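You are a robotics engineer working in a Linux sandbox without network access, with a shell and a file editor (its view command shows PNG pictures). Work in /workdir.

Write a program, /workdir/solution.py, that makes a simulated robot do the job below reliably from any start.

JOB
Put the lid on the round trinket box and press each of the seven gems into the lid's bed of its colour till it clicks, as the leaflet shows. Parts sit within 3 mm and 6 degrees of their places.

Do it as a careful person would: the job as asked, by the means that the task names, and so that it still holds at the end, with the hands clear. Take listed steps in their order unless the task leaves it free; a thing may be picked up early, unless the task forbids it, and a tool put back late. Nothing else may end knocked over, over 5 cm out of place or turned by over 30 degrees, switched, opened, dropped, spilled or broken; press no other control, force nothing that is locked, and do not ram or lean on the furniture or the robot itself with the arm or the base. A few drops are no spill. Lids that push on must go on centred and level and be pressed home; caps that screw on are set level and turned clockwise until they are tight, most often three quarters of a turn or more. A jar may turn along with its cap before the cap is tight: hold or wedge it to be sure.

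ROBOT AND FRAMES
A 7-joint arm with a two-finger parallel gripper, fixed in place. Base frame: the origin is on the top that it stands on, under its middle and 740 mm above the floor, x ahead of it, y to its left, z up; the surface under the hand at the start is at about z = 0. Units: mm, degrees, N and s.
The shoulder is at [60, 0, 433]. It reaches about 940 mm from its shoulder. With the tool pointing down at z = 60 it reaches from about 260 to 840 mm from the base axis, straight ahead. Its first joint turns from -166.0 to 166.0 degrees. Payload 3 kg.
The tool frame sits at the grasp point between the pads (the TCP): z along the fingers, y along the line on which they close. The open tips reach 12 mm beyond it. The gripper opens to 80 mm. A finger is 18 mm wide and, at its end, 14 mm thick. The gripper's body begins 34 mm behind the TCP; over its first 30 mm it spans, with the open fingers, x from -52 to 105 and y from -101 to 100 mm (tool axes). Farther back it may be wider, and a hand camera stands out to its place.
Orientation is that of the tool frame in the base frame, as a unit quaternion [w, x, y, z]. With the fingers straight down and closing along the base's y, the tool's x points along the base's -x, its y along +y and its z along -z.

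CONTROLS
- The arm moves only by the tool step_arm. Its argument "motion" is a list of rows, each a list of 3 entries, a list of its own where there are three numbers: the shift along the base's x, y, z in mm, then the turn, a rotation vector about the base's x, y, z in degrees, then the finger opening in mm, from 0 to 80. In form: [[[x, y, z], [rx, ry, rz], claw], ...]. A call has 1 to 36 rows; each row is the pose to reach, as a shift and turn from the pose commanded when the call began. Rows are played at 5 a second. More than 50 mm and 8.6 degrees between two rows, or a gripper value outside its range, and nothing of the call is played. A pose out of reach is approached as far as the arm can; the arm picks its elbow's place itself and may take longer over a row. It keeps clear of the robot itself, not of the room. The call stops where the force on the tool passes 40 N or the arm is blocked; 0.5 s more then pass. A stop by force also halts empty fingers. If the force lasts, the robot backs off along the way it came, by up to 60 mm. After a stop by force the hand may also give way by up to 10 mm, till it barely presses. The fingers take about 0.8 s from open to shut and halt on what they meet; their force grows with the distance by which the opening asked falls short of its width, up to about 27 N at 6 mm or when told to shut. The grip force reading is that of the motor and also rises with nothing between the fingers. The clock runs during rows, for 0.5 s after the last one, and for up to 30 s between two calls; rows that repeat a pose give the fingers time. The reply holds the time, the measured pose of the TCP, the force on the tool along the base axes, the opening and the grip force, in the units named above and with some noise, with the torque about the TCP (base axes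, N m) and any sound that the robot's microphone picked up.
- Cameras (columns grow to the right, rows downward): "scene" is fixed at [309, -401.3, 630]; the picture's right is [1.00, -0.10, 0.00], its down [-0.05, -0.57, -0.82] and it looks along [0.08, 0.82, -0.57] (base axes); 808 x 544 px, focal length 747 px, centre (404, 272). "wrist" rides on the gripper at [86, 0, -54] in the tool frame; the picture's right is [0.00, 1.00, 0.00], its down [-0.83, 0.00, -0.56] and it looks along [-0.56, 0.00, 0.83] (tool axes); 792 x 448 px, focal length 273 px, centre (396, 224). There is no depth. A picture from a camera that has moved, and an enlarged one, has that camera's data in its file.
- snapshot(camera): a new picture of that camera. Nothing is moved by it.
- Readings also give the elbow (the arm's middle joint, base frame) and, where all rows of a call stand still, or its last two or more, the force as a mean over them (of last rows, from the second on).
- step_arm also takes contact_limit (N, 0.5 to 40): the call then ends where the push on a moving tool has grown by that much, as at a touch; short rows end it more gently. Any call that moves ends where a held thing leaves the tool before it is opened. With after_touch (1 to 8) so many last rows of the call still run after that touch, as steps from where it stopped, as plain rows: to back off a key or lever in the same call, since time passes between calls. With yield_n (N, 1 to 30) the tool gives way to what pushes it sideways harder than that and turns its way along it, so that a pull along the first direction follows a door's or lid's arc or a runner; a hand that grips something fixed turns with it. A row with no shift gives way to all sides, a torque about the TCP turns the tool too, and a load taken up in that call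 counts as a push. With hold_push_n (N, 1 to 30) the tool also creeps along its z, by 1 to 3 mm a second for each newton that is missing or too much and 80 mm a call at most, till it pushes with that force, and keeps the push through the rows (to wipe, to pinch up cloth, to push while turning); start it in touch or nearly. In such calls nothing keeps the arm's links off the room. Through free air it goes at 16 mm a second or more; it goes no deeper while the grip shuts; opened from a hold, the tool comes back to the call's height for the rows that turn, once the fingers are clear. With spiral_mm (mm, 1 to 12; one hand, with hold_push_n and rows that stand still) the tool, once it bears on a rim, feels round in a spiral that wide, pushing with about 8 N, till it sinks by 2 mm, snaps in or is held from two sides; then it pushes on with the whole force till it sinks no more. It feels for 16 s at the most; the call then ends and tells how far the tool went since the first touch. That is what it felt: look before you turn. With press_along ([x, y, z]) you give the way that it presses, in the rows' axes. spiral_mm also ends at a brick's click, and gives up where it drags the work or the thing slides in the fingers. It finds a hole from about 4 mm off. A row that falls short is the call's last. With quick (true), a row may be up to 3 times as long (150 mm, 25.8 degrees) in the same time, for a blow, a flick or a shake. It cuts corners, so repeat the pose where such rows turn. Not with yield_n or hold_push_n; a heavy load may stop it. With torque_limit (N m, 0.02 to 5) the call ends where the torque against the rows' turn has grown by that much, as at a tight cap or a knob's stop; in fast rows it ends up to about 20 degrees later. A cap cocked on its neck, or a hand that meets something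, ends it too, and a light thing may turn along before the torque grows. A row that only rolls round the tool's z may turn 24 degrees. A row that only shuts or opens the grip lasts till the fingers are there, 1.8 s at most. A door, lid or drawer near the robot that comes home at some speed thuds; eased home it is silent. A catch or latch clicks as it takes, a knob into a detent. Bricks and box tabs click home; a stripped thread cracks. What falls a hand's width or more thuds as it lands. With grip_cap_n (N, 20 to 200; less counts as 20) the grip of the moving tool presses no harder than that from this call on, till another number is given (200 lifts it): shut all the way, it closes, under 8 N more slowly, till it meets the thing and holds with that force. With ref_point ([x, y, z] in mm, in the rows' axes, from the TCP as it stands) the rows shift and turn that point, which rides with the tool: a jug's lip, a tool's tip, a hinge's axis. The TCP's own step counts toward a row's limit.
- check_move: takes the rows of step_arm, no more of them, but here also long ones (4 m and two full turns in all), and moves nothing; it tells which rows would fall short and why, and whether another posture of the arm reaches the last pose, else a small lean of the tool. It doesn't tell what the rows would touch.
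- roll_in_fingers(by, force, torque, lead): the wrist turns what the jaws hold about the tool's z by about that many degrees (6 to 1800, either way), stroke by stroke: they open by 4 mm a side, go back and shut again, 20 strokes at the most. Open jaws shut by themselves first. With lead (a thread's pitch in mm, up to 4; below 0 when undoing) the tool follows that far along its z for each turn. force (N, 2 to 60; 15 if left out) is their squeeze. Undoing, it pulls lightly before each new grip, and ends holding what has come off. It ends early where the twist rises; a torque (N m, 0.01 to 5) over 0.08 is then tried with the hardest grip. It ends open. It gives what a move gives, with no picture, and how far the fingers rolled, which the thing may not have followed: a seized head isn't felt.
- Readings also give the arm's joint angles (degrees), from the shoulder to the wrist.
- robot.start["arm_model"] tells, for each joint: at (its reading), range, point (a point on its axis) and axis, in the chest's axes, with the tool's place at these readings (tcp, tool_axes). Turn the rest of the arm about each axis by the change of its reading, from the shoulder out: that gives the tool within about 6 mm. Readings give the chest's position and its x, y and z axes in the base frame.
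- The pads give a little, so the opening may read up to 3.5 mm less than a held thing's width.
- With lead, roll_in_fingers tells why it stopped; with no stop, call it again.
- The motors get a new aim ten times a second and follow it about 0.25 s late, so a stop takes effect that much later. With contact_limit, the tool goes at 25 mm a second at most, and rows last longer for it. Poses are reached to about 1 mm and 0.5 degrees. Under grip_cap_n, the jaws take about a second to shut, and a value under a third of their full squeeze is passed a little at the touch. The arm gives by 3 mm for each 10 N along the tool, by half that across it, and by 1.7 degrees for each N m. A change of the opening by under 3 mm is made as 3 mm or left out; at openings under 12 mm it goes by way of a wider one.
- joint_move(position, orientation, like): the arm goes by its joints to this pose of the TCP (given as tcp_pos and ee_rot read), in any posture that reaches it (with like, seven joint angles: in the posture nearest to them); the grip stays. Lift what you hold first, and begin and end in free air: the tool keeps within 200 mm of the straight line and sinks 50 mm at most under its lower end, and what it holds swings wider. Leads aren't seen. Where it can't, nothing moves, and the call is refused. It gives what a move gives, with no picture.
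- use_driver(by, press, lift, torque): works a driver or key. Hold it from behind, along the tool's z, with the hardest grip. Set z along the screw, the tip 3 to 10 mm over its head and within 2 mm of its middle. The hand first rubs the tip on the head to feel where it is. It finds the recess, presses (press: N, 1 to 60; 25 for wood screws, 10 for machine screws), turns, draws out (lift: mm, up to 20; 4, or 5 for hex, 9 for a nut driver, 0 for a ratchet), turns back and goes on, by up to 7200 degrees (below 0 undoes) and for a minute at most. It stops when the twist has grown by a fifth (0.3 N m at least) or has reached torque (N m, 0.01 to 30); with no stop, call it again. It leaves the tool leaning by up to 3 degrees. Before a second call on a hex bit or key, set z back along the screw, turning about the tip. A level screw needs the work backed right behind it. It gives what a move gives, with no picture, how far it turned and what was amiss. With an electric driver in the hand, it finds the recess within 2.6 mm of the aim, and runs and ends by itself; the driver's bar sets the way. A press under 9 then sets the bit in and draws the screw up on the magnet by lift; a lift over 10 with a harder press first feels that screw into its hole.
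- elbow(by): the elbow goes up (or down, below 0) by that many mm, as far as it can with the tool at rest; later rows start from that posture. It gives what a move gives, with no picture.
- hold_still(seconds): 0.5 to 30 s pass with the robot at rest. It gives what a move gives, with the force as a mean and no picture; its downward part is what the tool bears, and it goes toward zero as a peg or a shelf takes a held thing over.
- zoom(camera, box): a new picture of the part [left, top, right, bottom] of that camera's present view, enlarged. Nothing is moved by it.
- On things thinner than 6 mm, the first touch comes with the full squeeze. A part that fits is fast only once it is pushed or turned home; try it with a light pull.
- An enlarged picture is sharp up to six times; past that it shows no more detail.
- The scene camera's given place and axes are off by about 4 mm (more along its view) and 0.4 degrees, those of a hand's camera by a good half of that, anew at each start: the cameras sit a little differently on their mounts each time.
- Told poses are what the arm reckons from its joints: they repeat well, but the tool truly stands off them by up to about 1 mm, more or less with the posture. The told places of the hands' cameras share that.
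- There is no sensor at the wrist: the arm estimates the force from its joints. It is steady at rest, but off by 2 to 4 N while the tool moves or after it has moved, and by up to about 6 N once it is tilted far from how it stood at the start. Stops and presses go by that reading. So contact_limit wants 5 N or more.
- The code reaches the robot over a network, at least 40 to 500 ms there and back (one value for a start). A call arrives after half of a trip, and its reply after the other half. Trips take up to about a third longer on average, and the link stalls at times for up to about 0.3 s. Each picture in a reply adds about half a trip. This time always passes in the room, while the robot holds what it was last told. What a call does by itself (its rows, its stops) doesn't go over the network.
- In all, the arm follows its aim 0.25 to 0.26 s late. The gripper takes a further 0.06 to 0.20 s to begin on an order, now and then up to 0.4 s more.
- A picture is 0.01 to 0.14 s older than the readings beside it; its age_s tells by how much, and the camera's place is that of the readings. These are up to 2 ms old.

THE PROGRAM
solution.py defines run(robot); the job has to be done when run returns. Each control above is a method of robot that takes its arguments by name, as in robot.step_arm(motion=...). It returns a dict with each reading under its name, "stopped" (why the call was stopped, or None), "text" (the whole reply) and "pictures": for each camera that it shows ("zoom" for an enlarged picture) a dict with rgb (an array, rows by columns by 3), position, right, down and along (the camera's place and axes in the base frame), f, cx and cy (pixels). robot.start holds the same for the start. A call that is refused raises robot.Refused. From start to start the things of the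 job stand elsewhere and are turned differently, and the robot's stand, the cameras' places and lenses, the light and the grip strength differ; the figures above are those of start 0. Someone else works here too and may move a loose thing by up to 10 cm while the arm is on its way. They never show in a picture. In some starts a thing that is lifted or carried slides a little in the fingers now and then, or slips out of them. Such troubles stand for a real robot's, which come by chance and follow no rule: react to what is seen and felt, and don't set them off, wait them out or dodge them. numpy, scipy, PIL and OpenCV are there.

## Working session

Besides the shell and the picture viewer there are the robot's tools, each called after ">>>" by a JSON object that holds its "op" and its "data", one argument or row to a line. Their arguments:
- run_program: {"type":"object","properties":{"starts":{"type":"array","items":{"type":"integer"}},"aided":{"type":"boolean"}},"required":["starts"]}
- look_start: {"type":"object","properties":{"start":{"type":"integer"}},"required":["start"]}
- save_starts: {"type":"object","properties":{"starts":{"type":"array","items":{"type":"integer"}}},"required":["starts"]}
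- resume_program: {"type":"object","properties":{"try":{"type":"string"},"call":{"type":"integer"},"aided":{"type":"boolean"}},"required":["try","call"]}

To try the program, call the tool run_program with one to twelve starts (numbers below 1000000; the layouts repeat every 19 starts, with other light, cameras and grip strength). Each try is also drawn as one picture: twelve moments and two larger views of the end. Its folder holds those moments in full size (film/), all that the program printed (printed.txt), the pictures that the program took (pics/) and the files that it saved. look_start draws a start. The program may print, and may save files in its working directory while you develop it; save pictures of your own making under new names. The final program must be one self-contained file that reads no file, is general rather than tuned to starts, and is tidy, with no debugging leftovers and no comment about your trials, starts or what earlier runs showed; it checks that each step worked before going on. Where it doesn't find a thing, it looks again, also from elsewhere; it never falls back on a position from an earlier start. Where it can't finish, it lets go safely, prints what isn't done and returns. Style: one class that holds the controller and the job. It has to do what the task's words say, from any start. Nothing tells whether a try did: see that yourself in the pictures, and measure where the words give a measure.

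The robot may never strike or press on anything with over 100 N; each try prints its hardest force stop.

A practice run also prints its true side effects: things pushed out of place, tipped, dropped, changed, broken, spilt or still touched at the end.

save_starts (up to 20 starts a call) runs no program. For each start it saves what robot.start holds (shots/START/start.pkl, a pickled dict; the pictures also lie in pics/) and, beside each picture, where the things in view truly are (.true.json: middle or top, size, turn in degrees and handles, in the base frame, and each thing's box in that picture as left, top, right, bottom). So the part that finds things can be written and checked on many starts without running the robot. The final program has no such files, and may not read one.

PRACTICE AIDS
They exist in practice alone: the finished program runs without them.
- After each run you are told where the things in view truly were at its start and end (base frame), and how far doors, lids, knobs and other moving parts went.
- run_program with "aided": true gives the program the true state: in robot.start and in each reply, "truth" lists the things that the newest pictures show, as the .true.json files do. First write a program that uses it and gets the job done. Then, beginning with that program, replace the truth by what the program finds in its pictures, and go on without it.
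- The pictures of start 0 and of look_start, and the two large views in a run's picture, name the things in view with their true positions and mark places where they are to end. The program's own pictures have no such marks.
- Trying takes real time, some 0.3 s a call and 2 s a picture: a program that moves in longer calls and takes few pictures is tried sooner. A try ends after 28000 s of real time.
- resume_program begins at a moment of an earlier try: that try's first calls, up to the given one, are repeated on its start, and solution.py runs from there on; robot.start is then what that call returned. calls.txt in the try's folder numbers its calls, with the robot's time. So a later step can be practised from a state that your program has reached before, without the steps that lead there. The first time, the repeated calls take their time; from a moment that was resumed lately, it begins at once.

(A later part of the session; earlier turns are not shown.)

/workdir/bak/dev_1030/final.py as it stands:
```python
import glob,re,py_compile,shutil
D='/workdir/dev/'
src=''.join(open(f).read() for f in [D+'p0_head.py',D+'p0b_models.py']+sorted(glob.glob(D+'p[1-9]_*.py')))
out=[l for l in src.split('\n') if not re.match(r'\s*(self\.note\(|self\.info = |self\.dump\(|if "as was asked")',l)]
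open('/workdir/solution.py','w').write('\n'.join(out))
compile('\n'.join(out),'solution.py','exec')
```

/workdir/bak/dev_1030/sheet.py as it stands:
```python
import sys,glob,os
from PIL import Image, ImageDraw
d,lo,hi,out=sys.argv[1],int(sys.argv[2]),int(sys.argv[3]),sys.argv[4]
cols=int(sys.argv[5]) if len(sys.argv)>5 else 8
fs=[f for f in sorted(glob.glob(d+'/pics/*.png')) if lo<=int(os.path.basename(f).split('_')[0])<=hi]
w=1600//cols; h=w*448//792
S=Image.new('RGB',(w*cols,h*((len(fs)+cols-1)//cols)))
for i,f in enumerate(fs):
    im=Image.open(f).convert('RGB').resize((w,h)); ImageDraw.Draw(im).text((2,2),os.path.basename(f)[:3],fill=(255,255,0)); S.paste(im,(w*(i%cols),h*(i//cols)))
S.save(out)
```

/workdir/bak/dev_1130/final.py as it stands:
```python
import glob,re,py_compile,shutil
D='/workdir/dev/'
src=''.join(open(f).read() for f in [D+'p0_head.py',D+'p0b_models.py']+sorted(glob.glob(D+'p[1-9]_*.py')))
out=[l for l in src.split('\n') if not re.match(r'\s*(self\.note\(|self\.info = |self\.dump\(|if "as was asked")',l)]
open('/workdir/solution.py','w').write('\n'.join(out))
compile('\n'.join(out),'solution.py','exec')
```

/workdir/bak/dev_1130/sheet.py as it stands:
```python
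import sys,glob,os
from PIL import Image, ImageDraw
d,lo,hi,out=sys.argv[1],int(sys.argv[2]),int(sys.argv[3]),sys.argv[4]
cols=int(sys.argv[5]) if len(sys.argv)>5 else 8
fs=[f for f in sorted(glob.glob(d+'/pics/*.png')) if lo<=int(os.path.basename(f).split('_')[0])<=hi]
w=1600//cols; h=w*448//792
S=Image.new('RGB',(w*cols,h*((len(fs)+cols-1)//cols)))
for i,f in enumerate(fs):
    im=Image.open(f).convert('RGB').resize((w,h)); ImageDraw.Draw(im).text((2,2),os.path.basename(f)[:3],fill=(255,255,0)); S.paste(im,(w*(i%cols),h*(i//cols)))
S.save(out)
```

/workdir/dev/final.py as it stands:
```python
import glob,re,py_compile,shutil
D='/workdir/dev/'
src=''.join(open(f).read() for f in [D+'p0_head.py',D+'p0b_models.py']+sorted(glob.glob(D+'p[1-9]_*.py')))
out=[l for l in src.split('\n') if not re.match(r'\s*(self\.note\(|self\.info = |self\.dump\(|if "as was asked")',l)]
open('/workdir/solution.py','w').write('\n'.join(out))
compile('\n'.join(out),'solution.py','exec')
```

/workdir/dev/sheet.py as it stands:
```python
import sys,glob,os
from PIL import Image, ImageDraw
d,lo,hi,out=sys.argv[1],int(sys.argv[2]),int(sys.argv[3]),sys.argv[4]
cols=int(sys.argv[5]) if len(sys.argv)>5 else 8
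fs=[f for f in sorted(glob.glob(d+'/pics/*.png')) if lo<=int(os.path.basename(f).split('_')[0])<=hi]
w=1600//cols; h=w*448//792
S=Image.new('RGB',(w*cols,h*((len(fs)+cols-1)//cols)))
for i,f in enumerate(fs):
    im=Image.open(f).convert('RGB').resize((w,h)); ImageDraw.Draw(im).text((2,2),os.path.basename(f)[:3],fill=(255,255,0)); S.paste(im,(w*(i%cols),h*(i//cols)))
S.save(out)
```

>>> {"op": "run_program", "data": {
  "starts": [234,208,202,5,14,226,228,230],
  "aided": true
}}

```text
start 234: the program ran to its end; ended at 98 s after 43 calls; force stops 0; side effects: none; picture: runs/055_start234/film.png
truly, at the start (base frame, mm): round trinket box middle [505.0, 90.0, 25.0], turned 0.0 degrees; trinket box lid middle [303.0, 105.0, 26.0], turned -9.0 degrees; red teardrop gem middle [741.0, 9.0, 14.0], turned 51.0 degrees; orange teardrop gem middle [644.0, 100.0, 14.0], turned 60.0 degrees; yellow teardrop gem middle [767.0, 96.0, 14.0], turned -75.0 degrees; green teardrop gem middle [656.0, 196.0, 12.0], turned 158.0 degrees; blue teardrop gem middle [760.0, 143.0, 14.0], turned -50.0 degrees; purple teardrop gem middle [753.0, 211.0, 6.0], turned -11.0 degrees; round pink gem middle [606.0, 166.0, 10.0], turned -112.0 degrees; lid board middle [303.0, 105.0, 3.0], turned -9.0 degrees
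truly, at the end (base frame, mm): round trinket box middle [503.0, 88.0, 25.0], turned -2.0 degrees; trinket box lid middle [504.0, 88.0, 63.0], turned -4.0 degrees; red teardrop gem middle [741.0, 9.0, 14.0], turned 51.0 degrees; orange teardrop gem middle [644.0, 100.0, 14.0], turned 60.0 degrees; yellow teardrop gem middle [767.0, 96.0, 14.0], turned -75.0 degrees; green teardrop gem middle [656.0, 196.0, 12.0], turned 158.0 degrees; blue teardrop gem middle [760.0, 143.0, 14.0], turned -50.0 degrees; purple teardrop gem middle [753.0, 211.0, 6.0], turned -11.0 degrees; round pink gem middle [606.0, 166.0, 10.0], turned -112.0 degrees; gem board middle [695.0, 100.0, 3.0], turned 0.0 degrees; lid board middle [303.0, 105.0, 3.0], turned -9.0 degrees; jewelled box leaflet middle [461.0, 347.0, 133.0], turned -2.0 degrees
True True True off [0.4 1.6 0. ] [1] [(array([-0.2, -0.7,  5.4]),), (8, array([-0.6, -1.1,  4.4])), (15, array([-1.9, -3.9, -0.1]))]

start 208: the program ran to its end; ended at 87 s after 44 calls; force stops 0; side effects: none; picture: runs/055_start208/film.png
truly, at the start (base frame, mm): round trinket box middle [223.0, 491.0, 25.0], turned 45.0 degrees; trinket box lid middle [46.0, 336.0, 26.0], turned 47.0 degrees; red teardrop gem middle [234.0, 611.0, 7.0], turned -18.0 degrees; orange teardrop gem middle [332.0, 582.0, 14.0], turned 128.0 degrees; yellow teardrop gem middle [419.0, 660.0, 14.0], turned -148.0 degrees; green teardrop gem middle [422.0, 600.0, 14.0], turned -142.0 degrees; blue teardrop gem middle [291.0, 612.0, 14.0], turned 179.0 degrees; purple teardrop gem middle [277.0, 716.0, 8.0], turned -150.0 degrees; round pink gem middle [383.0, 679.0, 14.0], turned 131.0 degrees; lid board middle [46.0, 336.0, 3.0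], turned 47.0 degrees; jewelled box leaflet middle [61.0, 714.0, 133.0], turned 38.0 degrees; gem board middle [350.0, 633.0, 3.0], turned 45.0 degrees
truly, at the end (base frame, mm): round trinket box middle [223.0, 491.0, 25.0], turned 45.0 degrees; trinket box lid middle [223.0, 491.0, 63.0], turned 45.0 degrees; red teardrop gem middle [234.0, 611.0, 7.0], turned -18.0 degrees; orange teardrop gem middle [332.0, 582.0, 14.0], turned 128.0 degrees; yellow teardrop gem middle [419.0, 660.0, 14.0], turned -148.0 degrees; green teardrop gem middle [422.0, 600.0, 14.0], turned -142.0 degrees; blue teardrop gem middle [291.0, 612.0, 14.0], turned 179.0 degrees; purple teardrop gem middle [277.0, 716.0, 8.0], turned -150.0 degrees; round pink gem middle [383.0, 679.0, 14.0], turned 131.0 degrees; gem board middle [350.0, 633.0, 3.0], turned 45.0 degrees; jewelled box leaflet middle [61.0, 714.0, 133.0], turned 38.0 degrees; lid board middle [46.0, 336.0, 3.0], turned 47.0 degrees
True True True off [ 1.  -1.5  0. ] [1] [(array([-0.3,  0.8,  0.1]),)]

start 202: the program ran to its end; ended at 86 s after 46 calls; force stops 0; side effects: none; picture: runs/055_start202/film.png
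truly, at the start (base frame, mm): round trinket box middle [448.0, 182.0, 25.0], turned 3.0 degrees; trinket box lid middle [223.0, 141.0, 26.0], turned 18.0 degrees; red teardrop gem middle [691.0, 61.0, 14.0], turned -20.0 degrees; orange teardrop gem middle [603.0, 103.0, 14.0], turned -177.0 degrees; yellow teardrop gem middle [632.0, 236.0, 14.0], turned -14.0 degrees; green teardrop gem middle [644.0, 188.0, 14.0], turned -12.0 degrees; blue teardrop gem middle [622.0, 51.0, 8.0], turned 114.0 degrees; purple teardrop gem middle [586.0, 166.0, 14.0], turned -158.0 degrees; round pink gem middle [733.0, 110.0, 11.0], turned 85.0 degrees; gem board middle [645.0, 150.0, 3.0], turned 0.0 degrees; lid board middle [223.0, 141.0, 3.0], turned 18.0 degrees
truly, at the end (base frame, mm): round trinket box middle [448.0, 182.0, 25.0], turned 3.0 degrees; trinket box lid middle [448.0, 182.0, 63.0], turned 0.0 degrees; red teardrop gem middle [691.0, 61.0, 14.0], turned -20.0 degrees; orange teardrop gem middle [603.0, 103.0, 14.0], turned -177.0 degrees; yellow teardrop gem middle [632.0, 236.0, 14.0], turned -14.0 degrees; green teardrop gem middle [644.0, 188.0, 14.0], turned -12.0 degrees; blue teardrop gem middle [622.0, 51.0, 8.0], turned 114.0 degrees; purple teardrop gem middle [586.0, 166.0, 14.0], turned -158.0 degrees; round pink gem middle [733.0, 110.0, 11.0], turned 85.0 degrees; jewelled box leaflet middle [450.0, 407.0, 133.0], turned -4.0 degrees; gem board middle [645.0, 150.0, 3.0], turned 0.0 degrees; lid board middle [223.0, 141.0, 3.0], turned 18.0 degrees
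True True True off [-1.   0.1  0. ] [1] [(array([ 0.3, -0.1,  0.3]),)]

start 5: the program ran to its end; ended at 102 s after 50 calls; force stops 0; side effects: none; picture: runs/055_start5/film.png
truly, at the start (base frame, mm): round trinket box middle [240.0, -405.0, 25.0], turned -90.0 degrees; trinket box lid middle [250.0, -151.0, 26.0], turned -101.0 degrees; red teardrop gem middle [300.0, -558.0, 14.0], turned -81.0 degrees; orange teardrop gem middle [322.0, -646.0, 14.0], turned 63.0 degrees; yellow teardrop gem middle [244.0, -685.0, 9.0], turned 19.0 degrees; green teardrop gem middle [206.0, -644.0, 14.0], turned 111.0 degrees; blue teardrop gem middle [164.0, -655.0, 14.0], turned -163.0 degrees; purple teardrop gem middle [339.0, -596.0, 14.0], turned -16.0 degrees; round pink gem middle [185.0, -574.0, 14.0], turned -147.0 degrees
truly, at the end (base frame, mm): round trinket box middle [238.0, -405.0, 25.0], turned -91.0 degrees; trinket box lid middle [237.0, -405.0, 63.0], turned -90.0 degrees; red teardrop gem middle [300.0, -558.0, 14.0], turned -81.0 degrees; orange teardrop gem middle [322.0, -646.0, 14.0], turned 63.0 degrees; yellow teardrop gem middle [244.0, -685.0, 9.0], turned 19.0 degrees; green teardrop gem middle [206.0, -644.0, 14.0], turned 111.0 degrees; blue teardrop gem middle [164.0, -655.0, 14.0], turned -163.0 degrees; purple teardrop gem middle [339.0, -596.0, 14.0], turned -16.0 degrees; round pink gem middle [185.0, -574.0, 14.0], turned -147.0 degrees; gem board middle [250.0, -595.0, 3.0], turned -90.0 degrees; jewelled box leaflet middle [507.0, -415.0, 133.0], turned -92.0 degrees; lid board middle [250.0, -151.0, 3.0], turned -101.0 degrees
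True True True off [ 1.5 -2.   0. ] [1] [(array([ 0.1, -0.1,  5.7]),), (8, array([-0.3,  0.1,  4.7])), (15, array([-4.5,  1.5, -0. ]))]

start 14: the program ran to its end; ended at 104 s after 44 calls; force stops 0; side effects: none; picture: runs/055_start14/film.png
truly, at the start (base frame, mm): round trinket box middle [130.0, -442.0, 25.0], turned -79.0 degrees; trinket box lid middle [102.0, -235.0, 26.0], turned -103.0 degrees; red teardrop gem middle [29.0, -698.0, 14.0], turned -44.0 degrees; orange teardrop gem middle [111.0, -718.0, 14.0], turned -173.0 degrees; yellow teardrop gem middle [48.0, -599.0, 14.0], turned 165.0 degrees; green teardrop gem middle [24.0, -640.0, 14.0], turned 47.0 degrees; blue teardrop gem middle [168.0, -556.0, 11.0], turned -168.0 degrees; purple teardrop gem middle [190.0, -723.0, 14.0], turned -94.0 degrees; round pink gem middle [68.0, -716.0, 14.0], turned 179.0 degrees; jewelled box leaflet middle [355.0, -406.0, 133.0], turned -95.0 degrees; lid board middle [102.0, -235.0, 3.0], turned -103.0 degrees; gem board middle [100.0, -645.0, 3.0], turned -90.0 degrees
truly, at the end (base frame, mm): round trinket box middle [128.0, -442.0, 25.0], turned -79.0 degrees; trinket box lid middle [128.0, -442.0, 63.0], turned -88.0 degrees; red teardrop gem middle [29.0, -698.0, 14.0], turned -44.0 degrees; orange teardrop gem middle [111.0, -718.0, 14.0], turned -173.0 degrees; yellow teardrop gem middle [48.0, -599.0, 14.0], turned 165.0 degrees; green teardrop gem middle [24.0, -640.0, 14.0], turned 47.0 degrees; blue teardrop gem middle [168.0, -556.0, 11.0], turned -168.0 degrees; purple teardrop gem middle [190.0, -723.0, 14.0], turned -94.0 degrees; round pink gem middle [68.0, -716.0, 14.0], turned 179.0 degrees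; jewelled box leaflet middle [355.0, -406.0, 133.0], turned -95.0 degrees; gem board middle [100.0, -645.0, 3.0], turned -90.0 degrees; lid board middle [102.0, -235.0, 3.0], turned -103.0 degrees
True True True off [1.8 2.  0. ] [1] [(array([-0.4, -0.6,  5.4]),), (8, array([-1.1, -1.6,  3.6])), (15, array([-4. , -2.3, -0.1]))]

start 226: the program ran to its end; ended at 96 s after 44 calls; force stops 0; side effects: none; picture: runs/055_start226/film.png
truly, at the start (base frame, mm): round trinket box middle [126.0, -437.0, 25.0], turned -80.0 degrees; trinket box lid middle [106.0, -226.0, 26.0], turned -80.0 degrees; red teardrop gem middle [3.0, -623.0, 8.0], turned 164.0 degrees; orange teardrop gem middle [205.0, -575.0, 8.0], turned 109.0 degrees; yellow teardrop gem middle [49.0, -601.0, 14.0], turned 27.0 degrees; green teardrop gem middle [169.0, -645.0, 14.0], turned -60.0 degrees; blue teardrop gem middle [144.0, -718.0, 14.0], turned 162.0 degrees; purple teardrop gem middle [59.0, -694.0, 14.0], turned 152.0 degrees; round pink gem middle [104.0, -649.0, 14.0], turned 167.0 degrees; jewelled box leaflet middle [347.0, -442.0, 133.0], turned -93.0 degrees; gem board middle [100.0, -645.0, 3.0], turned -90.0 degrees; lid board middle [106.0, -226.0, 3.0], turned -80.0 degrees
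truly, at the end (base frame, mm): round trinket box middle [126.0, -437.0, 25.0], turned -80.0 degrees; trinket box lid middle [126.0, -436.0, 63.0], turned -90.0 degrees; red teardrop gem middle [3.0, -623.0, 8.0], turned 164.0 degrees; orange teardrop gem middle [205.0, -575.0, 8.0], turned 109.0 degrees; yellow teardrop gem middle [49.0, -601.0, 14.0], turned 27.0 degrees; green teardrop gem middle [169.0, -645.0, 14.0], turned -60.0 degrees; blue teardrop gem middle [144.0, -718.0, 14.0], turned 162.0 degrees; purple teardrop gem middle [59.0, -694.0, 14.0], turned 152.0 degrees; round pink gem middle [104.0, -649.0, 14.0], turned 167.0 degrees; jewelled box leaflet middle [347.0, -442.0, 133.0], turned -93.0 degrees; gem board middle [100.0, -645.0, 3.0], turned -90.0 degrees; lid board middle [106.0, -226.0, 3.0], turned -80.0 degrees
True True True off [0.3 1.4 0. ] [1] [(array([ 0. , -0.7,  6.1]),), (8, array([ 0. , -0.8,  0.5]))]

start 228: the program ran to its end; ended at 85 s after 43 calls; force stops 0; side effects: none; picture: runs/055_start228/film.png
truly, at the start (base frame, mm): round trinket box middle [364.0, 350.0, 25.0], turned 45.0 degrees; trinket box lid middle [208.0, 197.0, 26.0], turned 50.0 degrees; red teardrop gem middle [375.0, 476.0, 9.0], turned 2.0 degrees; orange teardrop gem middle [554.0, 481.0, 14.0], turned 164.0 degrees; yellow teardrop gem middle [527.0, 528.0, 14.0], turned 165.0 degrees; green teardrop gem middle [440.0, 456.0, 14.0], turned 138.0 degrees; blue teardrop gem middle [543.0, 419.0, 14.0], turned -180.0 degrees; purple teardrop gem middle [386.0, 528.0, 8.0], turned 45.0 degrees; round pink gem middle [468.0, 612.0, 9.0], turned 42.0 degrees; lid board middle [208.0, 197.0, 3.0], turned 50.0 degrees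; gem board middle [491.0, 491.0, 3.0], turned 45.0 degrees
truly, at the end (base frame, mm): round trinket box middle [364.0, 350.0, 25.0], turned 45.0 degrees; trinket box lid middle [364.0, 350.0, 63.0], turned 45.0 degrees; red teardrop gem middle [375.0, 476.0, 9.0], turned 2.0 degrees; orange teardrop gem middle [554.0, 481.0, 14.0], turned 164.0 degrees; yellow teardrop gem middle [527.0, 528.0, 14.0], turned 165.0 degrees; green teardrop gem middle [440.0, 456.0, 14.0], turned 138.0 degrees; blue teardrop gem middle [543.0, 419.0, 14.0], turned -180.0 degrees; purple teardrop gem middle [386.0, 528.0, 8.0], turned 45.0 degrees; round pink gem middle [468.0, 612.0, 9.0], turned 42.0 degrees; jewelled box leaflet middle [149.0, 505.0, 133.0], turned 38.0 degrees; gem board middle [491.0, 491.0, 3.0], turned 45.0 degrees; lid board middle [208.0, 197.0, 3.0], turned 50.0 degrees
True True True off [-1.3  0.1  0. ] [1] [(array([ 0.6, -0.6,  0.5]),)]

start 230: the program ran to its end; ended at 86 s after 43 calls; force stops 0; side effects: none; picture: runs/055_start230/film.png
truly, at the start (base frame, mm): round trinket box middle [190.0, -405.0, 25.0], turned -90.0 degrees; trinket box lid middle [192.0, -208.0, 26.0], turned -96.0 degrees; red teardrop gem middle [255.0, -595.0, 14.0], turned -90.0 degrees; orange teardrop gem middle [201.0, -544.0, 14.0], turned -30.0 degrees; yellow teardrop gem middle [184.0, -648.0, 14.0], turned 105.0 degrees; green teardrop gem middle [116.0, -551.0, 14.0], turned -156.0 degrees; blue teardrop gem middle [284.0, -508.0, 11.0], turned -163.0 degrees; purple teardrop gem middle [243.0, -662.0, 14.0], turned -17.0 degrees; round pink gem middle [118.0, -634.0, 14.0], turned 41.0 degrees; jewelled box leaflet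 middle [482.0, -394.0, 133.0], turned -85.0 degrees; gem board middle [200.0, -595.0, 3.0], turned -90.0 degrees; lid board middle [192.0, -208.0, 3.0], turned -96.0 degrees
truly, at the end (base frame, mm): round trinket box middle [188.0, -405.0, 25.0], turned -92.0 degrees; trinket box lid middle [187.0, -406.0, 63.0], turned -92.0 degrees; red teardrop gem middle [255.0, -595.0, 14.0], turned -90.0 degrees; orange teardrop gem middle [201.0, -544.0, 14.0], turned -30.0 degrees; yellow teardrop gem middle [184.0, -648.0, 14.0], turned 105.0 degrees; green teardrop gem middle [116.0, -551.0, 14.0], turned -156.0 degrees; blue teardrop gem middle [284.0, -508.0, 11.0], turned -163.0 degrees; purple teardrop gem middle [243.0, -662.0, 14.0], turned -17.0 degrees; round pink gem middle [118.0, -634.0, 14.0], turned 41.0 degrees; gem board middle [200.0, -595.0, 3.0], turned -90.0 degrees; lid board middle [192.0, -208.0, 3.0], turned -96.0 degrees; jewelled box leaflet middle [482.0, -394.0, 133.0], turned -85.0 degrees
True True True off [ 0.7 -2.6  0. ] [1] [(array([0.1, 0.4, 5.4]),), (8, array([-0.4,  0.9,  3.8])), (15, array([-4.2,  1.6, -0.1]))]
```

```bash
cd /workdir && python dev/final.py; awk 'length>120' solution.py; grep -n "note\|info\|dump\|desc" solution.py; diff solution.py bak/final_v4.py; cp solution.py bak/final_v5.py; rm -rf bak/dev_1200; cp -r dev bak/dev_1200; python -m pyflakes solution.py 2>&1 | head
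```

```text
1168,1170c1168,1169
<         for force, search in ((8, {}), (15, {"spiral_mm": 6})):
<             if self.holding() and self.tool[2, 3] > home[2, 3] + 1.8:
<                 self.push(force, **search)
---
>         if self.holding() and self.tool[2, 3] > home[2, 3] + 3:
>             self.push(15, spiral_mm=6)
python3.13: No module named pyflakes
```

>>> {"op": "run_program", "data": {
  "starts": [236,237,238,239,240,241,242,243,244,245,246,253]
}}

```text
start 236: the program ran to its end; ended at 520 s after 281 calls; force stops 0; side effects: none; picture: runs/056_start236/film.png
truly, at the start (base frame, mm): round trinket box middle [360.0, -263.0, 25.0], turned -43.0 degrees; trinket box lid middle [202.0, -133.0, 26.0], turned -49.0 degrees; red teardrop gem middle [544.0, -376.0, 14.0], turned 0.0 degrees; orange teardrop gem middle [463.0, -413.0, 14.0], turned -37.0 degrees; yellow teardrop gem middle [485.0, -507.0, 14.0], turned 49.0 degrees; green teardrop gem middle [607.0, -396.0, 11.0], turned -24.0 degrees; blue teardrop gem middle [500.0, -403.0, 14.0], turned -45.0 degrees; purple teardrop gem middle [538.0, -438.0, 14.0], turned 165.0 degrees; round pink gem middle [426.0, -445.0, 14.0], turned -115.0 degrees; gem board middle [491.0, -421.0, 3.0], turned -45.0 degrees; lid board middle [202.0, -133.0, 3.0], turned -49.0 degrees
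truly, at the end (base frame, mm): round trinket box middle [360.0, -264.0, 25.0], turned -43.0 degrees; trinket box lid middle [359.0, -263.0, 63.0], turned -46.0 degrees; red teardrop gem middle [390.0, -234.0, 64.0], turned -47.0 degrees; orange teardrop gem middle [402.0, -274.0, 64.0], turned -47.0 degrees; yellow teardrop gem middle [368.0, -306.0, 64.0], turned -46.0 degrees; green teardrop gem middle [329.0, -292.0, 64.0], turned -46.0 degrees; blue teardrop gem middle [317.0, -252.0, 64.0], turned -45.0 degrees; purple teardrop gem middle [350.0, -221.0, 64.0], turned -46.0 degrees; round pink gem middle [359.0, -263.0, 86.0], turned -116.0 degrees; jewelled box leaflet middle [572.0, -133.0, 133.0], turned -52.0 degrees; gem board middle [491.0, -421.0, 3.0], turned -45.0 degrees; lid board middle [202.0, -133.0, 3.0], turned -49.0 degrees
The lid is on and all seven gems are in their beds.

start 237: the program ran to its end; ended at 529 s after 247 calls; force stops 0; side effects: none; picture: runs/056_start237/film.png
truly, at the start (base frame, mm): round trinket box middle [90.0, -405.0, 25.0], turned -90.0 degrees; trinket box lid middle [97.0, -215.0, 26.0], turned -92.0 degrees; red teardrop gem middle [-1.0, -600.0, 11.0], turned -92.0 degrees; orange teardrop gem middle [164.0, -670.0, 14.0], turned 139.0 degrees; yellow teardrop gem middle [150.0, -589.0, 14.0], turned -45.0 degrees; green teardrop gem middle [142.0, -531.0, 14.0], turned 8.0 degrees; blue teardrop gem middle [3.0, -563.0, 11.0], turned 19.0 degrees; purple teardrop gem middle [23.0, -699.0, 6.0], turned -133.0 degrees; round pink gem middle [78.0, -603.0, 14.0], turned 37.0 degrees; jewelled box leaflet middle [359.0, -396.0, 133.0], turned -89.0 degrees; gem board middle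 [100.0, -595.0, 3.0], turned -90.0 degrees; lid board middle [97.0, -215.0, 3.0], turned -92.0 degrees
truly, at the end (base frame, mm): round trinket box middle [90.0, -404.0, 25.0], turned -89.0 degrees; trinket box lid middle [89.0, -404.0, 63.0], turned -88.0 degrees; red teardrop gem middle [131.0, -402.0, 64.0], turned -89.0 degrees; orange teardrop gem middle [113.0, -440.0, 64.0], turned -87.0 degrees; yellow teardrop gem middle [68.0, -442.0, 64.0], turned -88.0 degrees; green teardrop gem middle [47.0, -405.0, 64.0], turned -89.0 degrees; blue teardrop gem middle [65.0, -367.0, 64.0], turned -90.0 degrees; purple teardrop gem middle [111.0, -366.0, 64.0], turned -89.0 degrees; round pink gem middle [89.0, -404.0, 86.0], turned 38.0 degrees; jewelled box leaflet middle [359.0, -396.0, 133.0], turned -89.0 degrees; gem board middle [100.0, -595.0, 3.0], turned -90.0 degrees; lid board middle [97.0, -215.0, 3.0], turned -92.0 degrees
The lid is on and all seven gems are in their beds.

start 238: the program ran to its end; ended at 460 s after 228 calls; force stops 0; side effects: none; picture: runs/056_start238/film.png
truly, at the start (base frame, mm): round trinket box middle [219.0, -381.0, 25.0], turned -92.0 degrees; trinket box lid middle [208.0, -200.0, 26.0], turned -89.0 degrees; red teardrop gem middle [148.0, -673.0, 14.0], turned -25.0 degrees; orange teardrop gem middle [91.0, -625.0, 9.0], turned -97.0 degrees; yellow teardrop gem middle [151.0, -552.0, 14.0], turned 120.0 degrees; green teardrop gem middle [282.0, -519.0, 14.0], turned 70.0 degrees; blue teardrop gem middle [150.0, -596.0, 14.0], turned 15.0 degrees; purple teardrop gem middle [228.0, -638.0, 14.0], turned -71.0 degrees; round pink gem middle [101.0, -554.0, 10.0], turned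 89.0 degrees; jewelled box leaflet middle [442.0, -370.0, 133.0], turned -93.0 degrees; lid board middle [208.0, -200.0, 3.0], turned -89.0 degrees
truly, at the end (base frame, mm): round trinket box middle [219.0, -382.0, 25.0], turned -92.0 degrees; trinket box lid middle [218.0, -383.0, 63.0], turned -89.0 degrees; red teardrop gem middle [261.0, -382.0, 64.0], turned -89.0 degrees; orange teardrop gem middle [242.0, -419.0, 64.0], turned -89.0 degrees; yellow teardrop gem middle [196.0, -420.0, 64.0], turned -91.0 degrees; green teardrop gem middle [176.0, -383.0, 64.0], turned -91.0 degrees; blue teardrop gem middle [195.0, -346.0, 64.0], turned -89.0 degrees; purple teardrop gem middle [241.0, -345.0, 64.0], turned -90.0 degrees; round pink gem middle [218.0, -383.0, 86.0], turned 92.0 degrees; jewelled box leaflet middle [442.0, -370.0, 133.0], turned -93.0 degrees; gem board middle [200.0, -595.0, 3.0], turned -90.0 degrees; lid board middle [208.0, -200.0, 3.0], turned -89.0 degrees
The lid is on and all seven gems are in their beds.

start 239: the program ran to its end; ended at 522 s after 283 calls; force stops 0; side effects: none; picture: runs/056_start239/film.png
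truly, at the start (base frame, mm): round trinket box middle [293.0, 421.0, 25.0], turned 45.0 degrees; trinket box lid middle [142.0, 284.0, 26.0], turned 34.0 degrees; red teardrop gem middle [482.0, 623.0, 12.0], turned -52.0 degrees; orange teardrop gem middle [413.0, 695.0, 8.0], turned 25.0 degrees; yellow teardrop gem middle [408.0, 510.0, 14.0], turned -142.0 degrees; green teardrop gem middle [415.0, 572.0, 14.0], turned 39.0 degrees; blue teardrop gem middle [291.0, 568.0, 8.0], turned 60.0 degrees; purple teardrop gem middle [545.0, 539.0, 8.0], turned 23.0 degrees; round pink gem middle [438.0, 491.0, 14.0], turned -15.0 degrees; jewelled box leaflet middle [89.0, 601.0, 133.0], turned 51.0 degrees; lid board middle [142.0, 284.0, 3.0], turned 34.0 degrees; gem board middle [421.0, 562.0, 3.0], turned 45.0 degrees
truly, at the end (base frame, mm): round trinket box middle [294.0, 421.0, 25.0], turned 45.0 degrees; trinket box lid middle [293.0, 421.0, 63.0], turned 45.0 degrees; red teardrop gem middle [263.0, 450.0, 64.0], turned 45.0 degrees; orange teardrop gem middle [303.0, 463.0, 64.0], turned 46.0 degrees; yellow teardrop gem middle [335.0, 431.0, 64.0], turned 45.0 degrees; green teardrop gem middle [323.0, 391.0, 64.0], turned 45.0 degrees; blue teardrop gem middle [283.0, 378.0, 64.0], turned 44.0 degrees; purple teardrop gem middle [251.0, 410.0, 64.0], turned 45.0 degrees; round pink gem middle [293.0, 421.0, 86.0], turned -15.0 degrees; jewelled box leaflet middle [89.0, 601.0, 133.0], turned 51.0 degrees; gem board middle [421.0, 562.0, 3.0], turned 45.0 degrees; lid board middle [142.0, 284.0, 3.0], turned 34.0 degrees
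The lid is on and all seven gems are in their beds.

start 240: the program ran to its end; ended at 420 s after 219 calls; force stops 0; side effects: none; picture: runs/056_start240/film.png
truly, at the start (base frame, mm): round trinket box middle [448.0, 182.0, 25.0], turned 3.0 degrees; trinket box lid middle [223.0, 141.0, 26.0], turned 18.0 degrees; red teardrop gem middle [691.0, 61.0, 14.0], turned -20.0 degrees; orange teardrop gem middle [603.0, 103.0, 14.0], turned -177.0 degrees; yellow teardrop gem middle [632.0, 236.0, 14.0], turned -14.0 degrees; green teardrop gem middle [644.0, 188.0, 14.0], turned -12.0 degrees; blue teardrop gem middle [622.0, 51.0, 8.0], turned 114.0 degrees; purple teardrop gem middle [586.0, 166.0, 14.0], turned -158.0 degrees; round pink gem middle [733.0, 110.0, 11.0], turned 85.0 degrees; jewelled box leaflet middle [450.0, 407.0, 133.0], turned -4.0 degrees; gem board middle [645.0, 150.0, 3.0], turned 0.0 degrees; lid board middle [223.0, 141.0, 3.0], turned 18.0 degrees
truly, at the end (base frame, mm): round trinket box middle [448.0, 183.0, 25.0], turned 3.0 degrees; trinket box lid middle [448.0, 183.0, 63.0], turned -1.0 degrees; red teardrop gem middle [449.0, 225.0, 64.0], turned -2.0 degrees; orange teardrop gem middle [485.0, 205.0, 64.0], turned -1.0 degrees; yellow teardrop gem middle [484.0, 159.0, 64.0], turned -3.0 degrees; green teardrop gem middle [447.0, 140.0, 64.0], turned -2.0 degrees; blue teardrop gem middle [410.0, 161.0, 64.0], turned 1.0 degrees; purple teardrop gem middle [411.0, 206.0, 64.0], turned -1.0 degrees; round pink gem middle [448.0, 183.0, 86.0], turned 78.0 degrees; gem board middle [644.0, 150.0, 3.0], turned 0.0 degrees; jewelled box leaflet middle [450.0, 407.0, 133.0], turned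 -4.0 degrees; lid board middle [223.0, 141.0, 3.0], turned 18.0 degrees
The lid is on and all seven gems are in their beds.

start 241: the program ran to its end; ended at 533 s after 264 calls; force stops 0; side effects: none; picture: runs/056_start241/film.png
truly, at the start (base frame, mm): round trinket box middle [190.0, -355.0, 25.0], turned -90.0 degrees; trinket box lid middle [205.0, -156.0, 26.0], turned -96.0 degrees; red teardrop gem middle [141.0, -585.0, 14.0], turned 58.0 degrees; orange teardrop gem middle [96.0, -506.0, 8.0], turned -118.0 degrees; yellow teardrop gem middle [262.0, -585.0, 14.0], turned 24.0 degrees; green teardrop gem middle [143.0, -635.0, 11.0], turned 162.0 degrees; blue teardrop gem middle [169.0, -512.0, 14.0], turned 126.0 degrees; purple teardrop gem middle [284.0, -481.0, 14.0], turned -147.0 degrees; round pink gem middle [237.0, -502.0, 14.0], turned -84.0 degrees; jewelled box leaflet middle [466.0, -384.0, 133.0], turned -97.0 degrees; lid board middle [205.0, -156.0, 3.0], turned -96.0 degrees
truly, at the end (base frame, mm): round trinket box middle [190.0, -355.0, 25.0], turned -90.0 degrees; trinket box lid middle [190.0, -356.0, 63.0], turned -90.0 degrees; red teardrop gem middle [232.0, -355.0, 64.0], turned -90.0 degrees; orange teardrop gem middle [213.0, -393.0, 64.0], turned -90.0 degrees; yellow teardrop gem middle [167.0, -393.0, 64.0], turned -90.0 degrees; green teardrop gem middle [148.0, -356.0, 64.0], turned -90.0 degrees; blue teardrop gem middle [167.0, -319.0, 64.0], turned -90.0 degrees; purple teardrop gem middle [213.0, -318.0, 64.0], turned -90.0 degrees; round pink gem middle [190.0, -356.0, 86.0], turned -86.0 degrees; gem board middle [200.0, -545.0, 3.0], turned -90.0 degrees; lid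 board middle [205.0, -156.0, 3.0], turned -96.0 degrees; jewelled box leaflet middle [466.0, -384.0, 133.0], turned -97.0 degrees
The lid is on and all seven gems are in their beds.

start 242: the program ran to its end; ended at 448 s after 246 calls; force stops 0; side effects: none; picture: runs/056_start242/film.png
truly, at the start (base frame, mm): round trinket box middle [130.0, -442.0, 25.0], turned -79.0 degrees; trinket box lid middle [102.0, -235.0, 26.0], turned -103.0 degrees; red teardrop gem middle [29.0, -698.0, 14.0], turned -44.0 degrees; orange teardrop gem middle [111.0, -718.0, 14.0], turned -173.0 degrees; yellow teardrop gem middle [48.0, -599.0, 14.0], turned 165.0 degrees; green teardrop gem middle [24.0, -640.0, 14.0], turned 47.0 degrees; blue teardrop gem middle [168.0, -556.0, 11.0], turned -168.0 degrees; purple teardrop gem middle [190.0, -723.0, 14.0], turned -94.0 degrees; round pink gem middle [68.0, -716.0, 14.0], turned 179.0 degrees
truly, at the end (base frame, mm): round trinket box middle [130.0, -442.0, 25.0], turned -79.0 degrees; trinket box lid middle [130.0, -442.0, 63.0], turned -89.0 degrees; red teardrop gem middle [172.0, -441.0, 64.0], turned -89.0 degrees; orange teardrop gem middle [153.0, -478.0, 64.0], turned -89.0 degrees; yellow teardrop gem middle [108.0, -479.0, 64.0], turned -89.0 degrees; green teardrop gem middle [88.0, -442.0, 64.0], turned -89.0 degrees; blue teardrop gem middle [106.0, -405.0, 64.0], turned -88.0 degrees; purple teardrop gem middle [152.0, -404.0, 64.0], turned -90.0 degrees; round pink gem middle [130.0, -442.0, 86.0], turned 176.0 degrees; jewelled box leaflet middle [355.0, -406.0, 133.0], turned -95.0 degrees; gem board middle [100.0, -645.0, 3.0], turned -90.0 degrees; lid board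 middle [102.0, -235.0, 3.0], turned -103.0 degrees
The lid is on and all seven gems are in their beds.

start 243: the program ran to its end; ended at 561 s after 245 calls; force stops 0; side effects: none; picture: runs/056_start243/film.png
truly, at the start (base frame, mm): round trinket box middle [90.0, -505.0, 25.0], turned -90.0 degrees; trinket box lid middle [103.0, -285.0, 26.0], turned -109.0 degrees; red teardrop gem middle [41.0, -665.0, 14.0], turned -32.0 degrees; orange teardrop gem middle [57.0, -743.0, 14.0], turned 106.0 degrees; yellow teardrop gem middle [105.0, -713.0, 14.0], turned -102.0 degrees; green teardrop gem middle [197.0, -673.0, 12.0], turned -92.0 degrees; blue teardrop gem middle [187.0, -781.0, 11.0], turned 18.0 degrees; purple teardrop gem middle [186.0, -730.0, 14.0], turned 55.0 degrees; round pink gem middle [86.0, -670.0, 14.0], turned 5.0 degrees; jewelled box leaflet middle [340.0, -523.0, 133.0], turned -87.0 degrees; lid board middle [103.0, -285.0, 3.0], turned -109.0 degrees; gem board middle [100.0, -695.0, 3.0], turned -90.0 degrees
truly, at the end (base frame, mm): round trinket box middle [90.0, -504.0, 25.0], turned -91.0 degrees; trinket box lid middle [90.0, -504.0, 63.0], turned -87.0 degrees; red teardrop gem middle [132.0, -502.0, 64.0], turned -87.0 degrees; orange teardrop gem middle [114.0, -540.0, 64.0], turned -87.0 degrees; yellow teardrop gem middle [68.0, -543.0, 64.0], turned -86.0 degrees; green teardrop gem middle [47.0, -506.0, 64.0], turned -88.0 degrees; blue teardrop gem middle [65.0, -468.0, 64.0], turned -87.0 degrees; purple teardrop gem middle [111.0, -466.0, 64.0], turned -90.0 degrees; round pink gem middle [90.0, -504.0, 86.0], turned 5.0 degrees; jewelled box leaflet middle [340.0,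 -523.0, 133.0], turned -87.0 degrees; gem board middle [100.0, -695.0, 3.0], turned -90.0 degrees; lid board middle [103.0, -285.0, 3.0], turned -109.0 degrees
The lid is on and all seven gems are in their beds.

start 244: the program ran to its end; ended at 534 s after 304 calls; force stops 0; side effects: none; picture: runs/056_start244/film.png
truly, at the start (base frame, mm): round trinket box middle [190.0, -405.0, 25.0], turned -90.0 degrees; trinket box lid middle [200.0, -174.0, 26.0], turned -101.0 degrees; red teardrop gem middle [63.0, -686.0, 8.0], turned 143.0 degrees; orange teardrop gem middle [226.0, -595.0, 14.0], turned 156.0 degrees; yellow teardrop gem middle [169.0, -605.0, 14.0], turned -7.0 degrees; green teardrop gem middle [296.0, -542.0, 12.0], turned 53.0 degrees; blue teardrop gem middle [147.0, -641.0, 14.0], turned 92.0 degrees; purple teardrop gem middle [252.0, -674.0, 14.0], turned -58.0 degrees; round pink gem middle [299.0, -610.0, 10.0], turned -17.0 degrees; gem board middle [200.0, -595.0, 3.0], turned -90.0 degrees; lid board middle [200.0, -174.0, 3.0], turned -101.0 degrees; jewelled box leaflet middle [467.0, -441.0, 133.0], turned -90.0 degrees
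truly, at the end (base frame, mm): round trinket box middle [190.0, -405.0, 25.0], turned -90.0 degrees; trinket box lid middle [191.0, -405.0, 63.0], turned -90.0 degrees; red teardrop gem middle [233.0, -406.0, 64.0], turned -91.0 degrees; orange teardrop gem middle [214.0, -443.0, 64.0], turned -91.0 degrees; yellow teardrop gem middle [168.0, -443.0, 64.0], turned -90.0 degrees; green teardrop gem middle [149.0, -405.0, 64.0], turned -91.0 degrees; blue teardrop gem middle [168.0, -368.0, 64.0], turned -90.0 degrees; purple teardrop gem middle [214.0, -368.0, 64.0], turned -92.0 degrees; round pink gem middle [191.0, -405.0, 86.0], turned -42.0 degrees; jewelled box leaflet middle [467.0, -441.0, 133.0], turned -90.0 degrees; gem board middle [200.0, -595.0, 3.0], turned -90.0 degrees; lid board middle [200.0, -174.0, 3.0], turned -101.0 degrees
The lid is on and all seven gems are in their beds.

start 245: the program ran to its end; ended at 755 s after 387 calls; force stops 0; side effects: none; picture: runs/056_start245/film.png
truly, at the start (base frame, mm): round trinket box middle [126.0, -437.0, 25.0], turned -80.0 degrees; trinket box lid middle [106.0, -226.0, 26.0], turned -80.0 degrees; red teardrop gem middle [3.0, -623.0, 8.0], turned 164.0 degrees; orange teardrop gem middle [205.0, -575.0, 8.0], turned 109.0 degrees; yellow teardrop gem middle [49.0, -601.0, 14.0], turned 27.0 degrees; green teardrop gem middle [169.0, -645.0, 14.0], turned -60.0 degrees; blue teardrop gem middle [144.0, -718.0, 14.0], turned 162.0 degrees; purple teardrop gem middle [59.0, -694.0, 14.0], turned 152.0 degrees; round pink gem middle [104.0, -649.0, 14.0], turned 167.0 degrees; jewelled box leaflet middle [347.0, -442.0, 133.0], turned -93.0 degrees; gem board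 middle [100.0, -645.0, 3.0], turned -90.0 degrees; lid board middle [106.0, -226.0, 3.0], turned -80.0 degrees
truly, at the end (base frame, mm): round trinket box middle [127.0, -436.0, 25.0], turned -79.0 degrees; trinket box lid middle [127.0, -436.0, 63.0], turned -90.0 degrees; red teardrop gem middle [169.0, -436.0, 64.0], turned -90.0 degrees; orange teardrop gem middle [150.0, -474.0, 64.0], turned -90.0 degrees; yellow teardrop gem middle [104.0, -474.0, 64.0], turned -90.0 degrees; green teardrop gem middle [85.0, -436.0, 64.0], turned -90.0 degrees; blue teardrop gem middle [104.0, -399.0, 64.0], turned -89.0 degrees; purple teardrop gem middle [150.0, -399.0, 64.0], turned -91.0 degrees; round pink gem middle [127.0, -436.0, 86.0], turned 168.0 degrees; jewelled box leaflet middle [347.0, -442.0, 133.0], turned -93.0 degrees; gem board middle [103.0, -647.0, 3.0], turned -91.0 degrees; lid board middle [106.0, -226.0, 3.0], turned -80.0 degrees
The lid is on and all seven gems are in their beds.

start 246: the program ran to its end; ended at 544 s after 284 calls; force stops 0; side effects: none; picture: runs/056_start246/film.png
truly, at the start (base frame, mm): round trinket box middle [223.0, 491.0, 25.0], turned 45.0 degrees; trinket box lid middle [46.0, 336.0, 26.0], turned 47.0 degrees; red teardrop gem middle [234.0, 611.0, 7.0], turned -18.0 degrees; orange teardrop gem middle [332.0, 582.0, 14.0], turned 128.0 degrees; yellow teardrop gem middle [419.0, 660.0, 14.0], turned -148.0 degrees; green teardrop gem middle [422.0, 600.0, 14.0], turned -142.0 degrees; blue teardrop gem middle [291.0, 612.0, 14.0], turned 179.0 degrees; purple teardrop gem middle [277.0, 716.0, 8.0], turned -150.0 degrees; round pink gem middle [383.0, 679.0, 14.0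], turned 131.0 degrees; lid board middle [46.0, 336.0, 3.0], turned 47.0 degrees; jewelled box leaflet middle [61.0, 714.0, 133.0], turned 38.0 degrees; gem board middle [350.0, 633.0, 3.0], turned 45.0 degrees
truly, at the end (base frame, mm): round trinket box middle [223.0, 492.0, 25.0], turned 45.0 degrees; trinket box lid middle [223.0, 491.0, 63.0], turned 44.0 degrees; red teardrop gem middle [193.0, 521.0, 64.0], turned 43.0 degrees; orange teardrop gem middle [233.0, 533.0, 64.0], turned 43.0 degrees; yellow teardrop gem middle [265.0, 501.0, 64.0], turned 44.0 degrees; green teardrop gem middle [252.0, 461.0, 64.0], turned 45.0 degrees; blue teardrop gem middle [212.0, 449.0, 64.0], turned 46.0 degrees; purple teardrop gem middle [180.0, 482.0, 64.0], turned 44.0 degrees; round pink gem middle [223.0, 491.0, 86.0], turned 132.0 degrees; gem board middle [350.0, 633.0, 3.0], turned 45.0 degrees; jewelled box leaflet middle [61.0, 714.0, 133.0], turned 38.0 degrees; lid board middle [46.0, 336.0, 3.0], turned 47.0 degrees
The lid is on and all seven gems are in their beds.

start 253: the program ran to its end; ended at 626 s after 332 calls; force stops 0; side effects: none; picture: runs/056_start253/film.png
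truly, at the start (base frame, mm): round trinket box middle [505.0, 90.0, 25.0], turned 0.0 degrees; trinket box lid middle [303.0, 105.0, 26.0], turned -9.0 degrees; red teardrop gem middle [741.0, 9.0, 14.0], turned 51.0 degrees; orange teardrop gem middle [644.0, 100.0, 14.0], turned 60.0 degrees; yellow teardrop gem middle [767.0, 96.0, 14.0], turned -75.0 degrees; green teardrop gem middle [656.0, 196.0, 12.0], turned 158.0 degrees; blue teardrop gem middle [760.0, 143.0, 14.0], turned -50.0 degrees; purple teardrop gem middle [753.0, 211.0, 6.0], turned -11.0 degrees; round pink gem middle [606.0, 166.0, 10.0], turned -112.0 degrees
truly, at the end (base frame, mm): round trinket box middle [505.0, 89.0, 25.0], turned 1.0 degrees; trinket box lid middle [505.0, 88.0, 63.0], turned 1.0 degrees; red teardrop gem middle [504.0, 131.0, 64.0], turned 1.0 degrees; orange teardrop gem middle [542.0, 112.0, 64.0], turned 0.0 degrees; yellow teardrop gem middle [542.0, 66.0, 64.0], turned 0.0 degrees; green teardrop gem middle [506.0, 46.0, 64.0], turned 1.0 degrees; blue teardrop gem middle [468.0, 65.0, 64.0], turned 2.0 degrees; purple teardrop gem middle [467.0, 111.0, 64.0], turned -2.0 degrees; round pink gem middle [505.0, 88.0, 86.0], turned 79.0 degrees; gem board middle [695.0, 100.0, 3.0], turned 0.0 degrees; lid board middle [303.0, 105.0, 3.0], turned -9.0 degrees; jewelled box leaflet middle [461.0, 347.0, 133.0], turned -2.0 degrees
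The lid is on and all seven gems are in their beds.
```

>>> {"op": "look_start", "data": {
  "start": 242
}}

```text
time_s: 0.0
tcp_pos: [-206.1, -468.8, 297.7]
ee_rot: [-0.001, 0.0, 1.0, 0.0]
force: [0.0, 0.0, 0.0]
ft_torque: [0.0, 0.0, 0.0]
grip_width: 80.1
grasp_force: 0.0
joint angles: [-118.9, 9.0, -0.7, 128.6, 0.1, 42.4, -119.7]
elbow: [-3.9, -114.0, 732.1]
chest position: [-0.1, -0.0, 433.1]
chest axes: [[1.0, 0.0004, 0.0], [-0.0004, 1.0, 0.0], [0.0, 0.0, 1.0]]
pictures: runs/057_start242/pics/000_scene.png, runs/057_start242/pics/000_wrist.png
```

```bash
cd /workdir && cmp solution.py bak/final_v5.py && echo same; cat > /tmp/ends.py <<'E'
import numpy as np
# box, lid, red, orange, yellow, green, blue, purple (x, y, turn), pink (x, y): the true end states of run 056
D={236:[(360,-264,-43),(359,-263,-46),(390,-234,-47),(402,-274,-47),(368,-306,-46),(329,-292,-46),(317,-252,-45),(350,-221,-46),(359,-263)],
237:[(90,-404,-89),(89,-404,-88),(131,-402,-89),(113,-440,-87),(68,-442,-88),(47,-405,-89),(65,-367,-90),(111,-366,-89),(89,-404)],
238:[(219,-382,-92),(218,-383,-89),(261,-382,-89),(242,-419,-89),(196,-420,-91),(176,-383,-91),(195,-346,-89),(241,-345,-90),(218,-383)],
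239:[(294,421,45),(293,421,45),(263,450,45),(303,463,46),(335,431,45),(323,391,45),(283,378,44),(251,410,45),(293,421)],
240:[(448,183,3),(448,183,-1),(449,225,-2),(485,205,-1),(484,159,-3),(447,140,-2),(410,161,1),(411,206,-1),(448,183)],
241:[(190,-355,-90),(190,-356,-90),(232,-355,-90),(213,-393,-90),(167,-393,-90),(148,-356,-90),(167,-319,-90),(213,-318,-90),(190,-356)],
242:[(130,-442,-79),(130,-442,-89),(172,-441,-89),(153,-478,-89),(108,-479,-89),(88,-442,-89),(106,-405,-88),(152,-404,-90),(130,-442)],
243:[(90,-504,-91),(90,-504,-87),(132,-502,-87),(114,-540,-87),(68,-543,-86),(47,-506,-88),(65,-468,-87),(111,-466,-90),(90,-504)],
244:[(190,-405,-90),(191,-405,-90),(233,-406,-91),(214,-443,-91),(168,-443,-90),(149,-405,-91),(168,-368,-90),(214,-368,-92),(191,-405)],
245:[(127,-436,-79),(127,-436,-90),(169,-436,-90),(150,-474,-90),(104,-474,-90),(85,-436,-90),(104,-399,-89),(150,-399,-91),(127,-436)],
246:[(223,492,45),(223,491,44),(193,521,43),(233,533,43),(265,501,44),(252,461,45),(212,449,46),(180,482,44),(223,491)],
253:[(505,89,1),(505,88,1),(504,131,1),(542,112,0),(542,66,0),(506,46,1),(468,65,2),(467,111,-2),(505,88)]}
nom=np.array([(0,42.3),(37.3,23),(37.3,-23),(0,-42.3),(-37.3,-23),(-37.3,23)])
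for s,d in D.items():
    a=np.radians(d[1][2]); R=np.array([[np.cos(a),-np.sin(a)],[np.sin(a),np.cos(a)]])
    g=np.array(d[2:8],float); e=np.linalg.norm((g[:,:2]-d[1][:2])@R-nom,axis=1)
    print(s,'lid-box mm %.1f deg %d'%(np.hypot(*np.subtract(d[1],d[0])[:2]),d[1][2]-d[0][2]),'gems mm %.1f deg %d'%(e.max(),np.abs(g[:,2]-d[1][2]).max()))
E
python /tmp/ends.py; python dev/sheet.py runs/056_start245 0 2000 /tmp/s245.png 10; for r in runs/056_*; do echo $r $(ls $r/pics/*.png | wc -l); done
```

```text
same
236 lid-box mm 1.4 deg -3 gems mm 0.9 deg 1
237 lid-box mm 1.0 deg 1 gems mm 0.7 deg 2
238 lid-box mm 1.4 deg 3 gems mm 1.0 deg 2
239 lid-box mm 1.0 deg 0 gems mm 1.1 deg 1
240 lid-box mm 0.0 deg -4 gems mm 1.0 deg 2
241 lid-box mm 1.0 deg 0 gems mm 1.0 deg 0
242 lid-box mm 0.0 deg -10 gems mm 1.1 deg 1
243 lid-box mm 0.0 deg 4 gems mm 1.1 deg 3
244 lid-box mm 1.0 deg 0 gems mm 1.0 deg 2
245 lid-box mm 0.0 deg -11 gems mm 0.7 deg 1
246 lid-box mm 1.0 deg -1 gems mm 1.0 deg 2
253 lid-box mm 1.0 deg 0 gems mm 0.8 deg 3
runs/056_start236 84
runs/056_start237 73
runs/056_start238 69
runs/056_start239 81
runs/056_start240 65
runs/056_start241 79
runs/056_start242 75
runs/056_start243 73
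runs/056_start244 100
runs/056_start245 110
runs/056_start246 81
runs/056_start253 100
```

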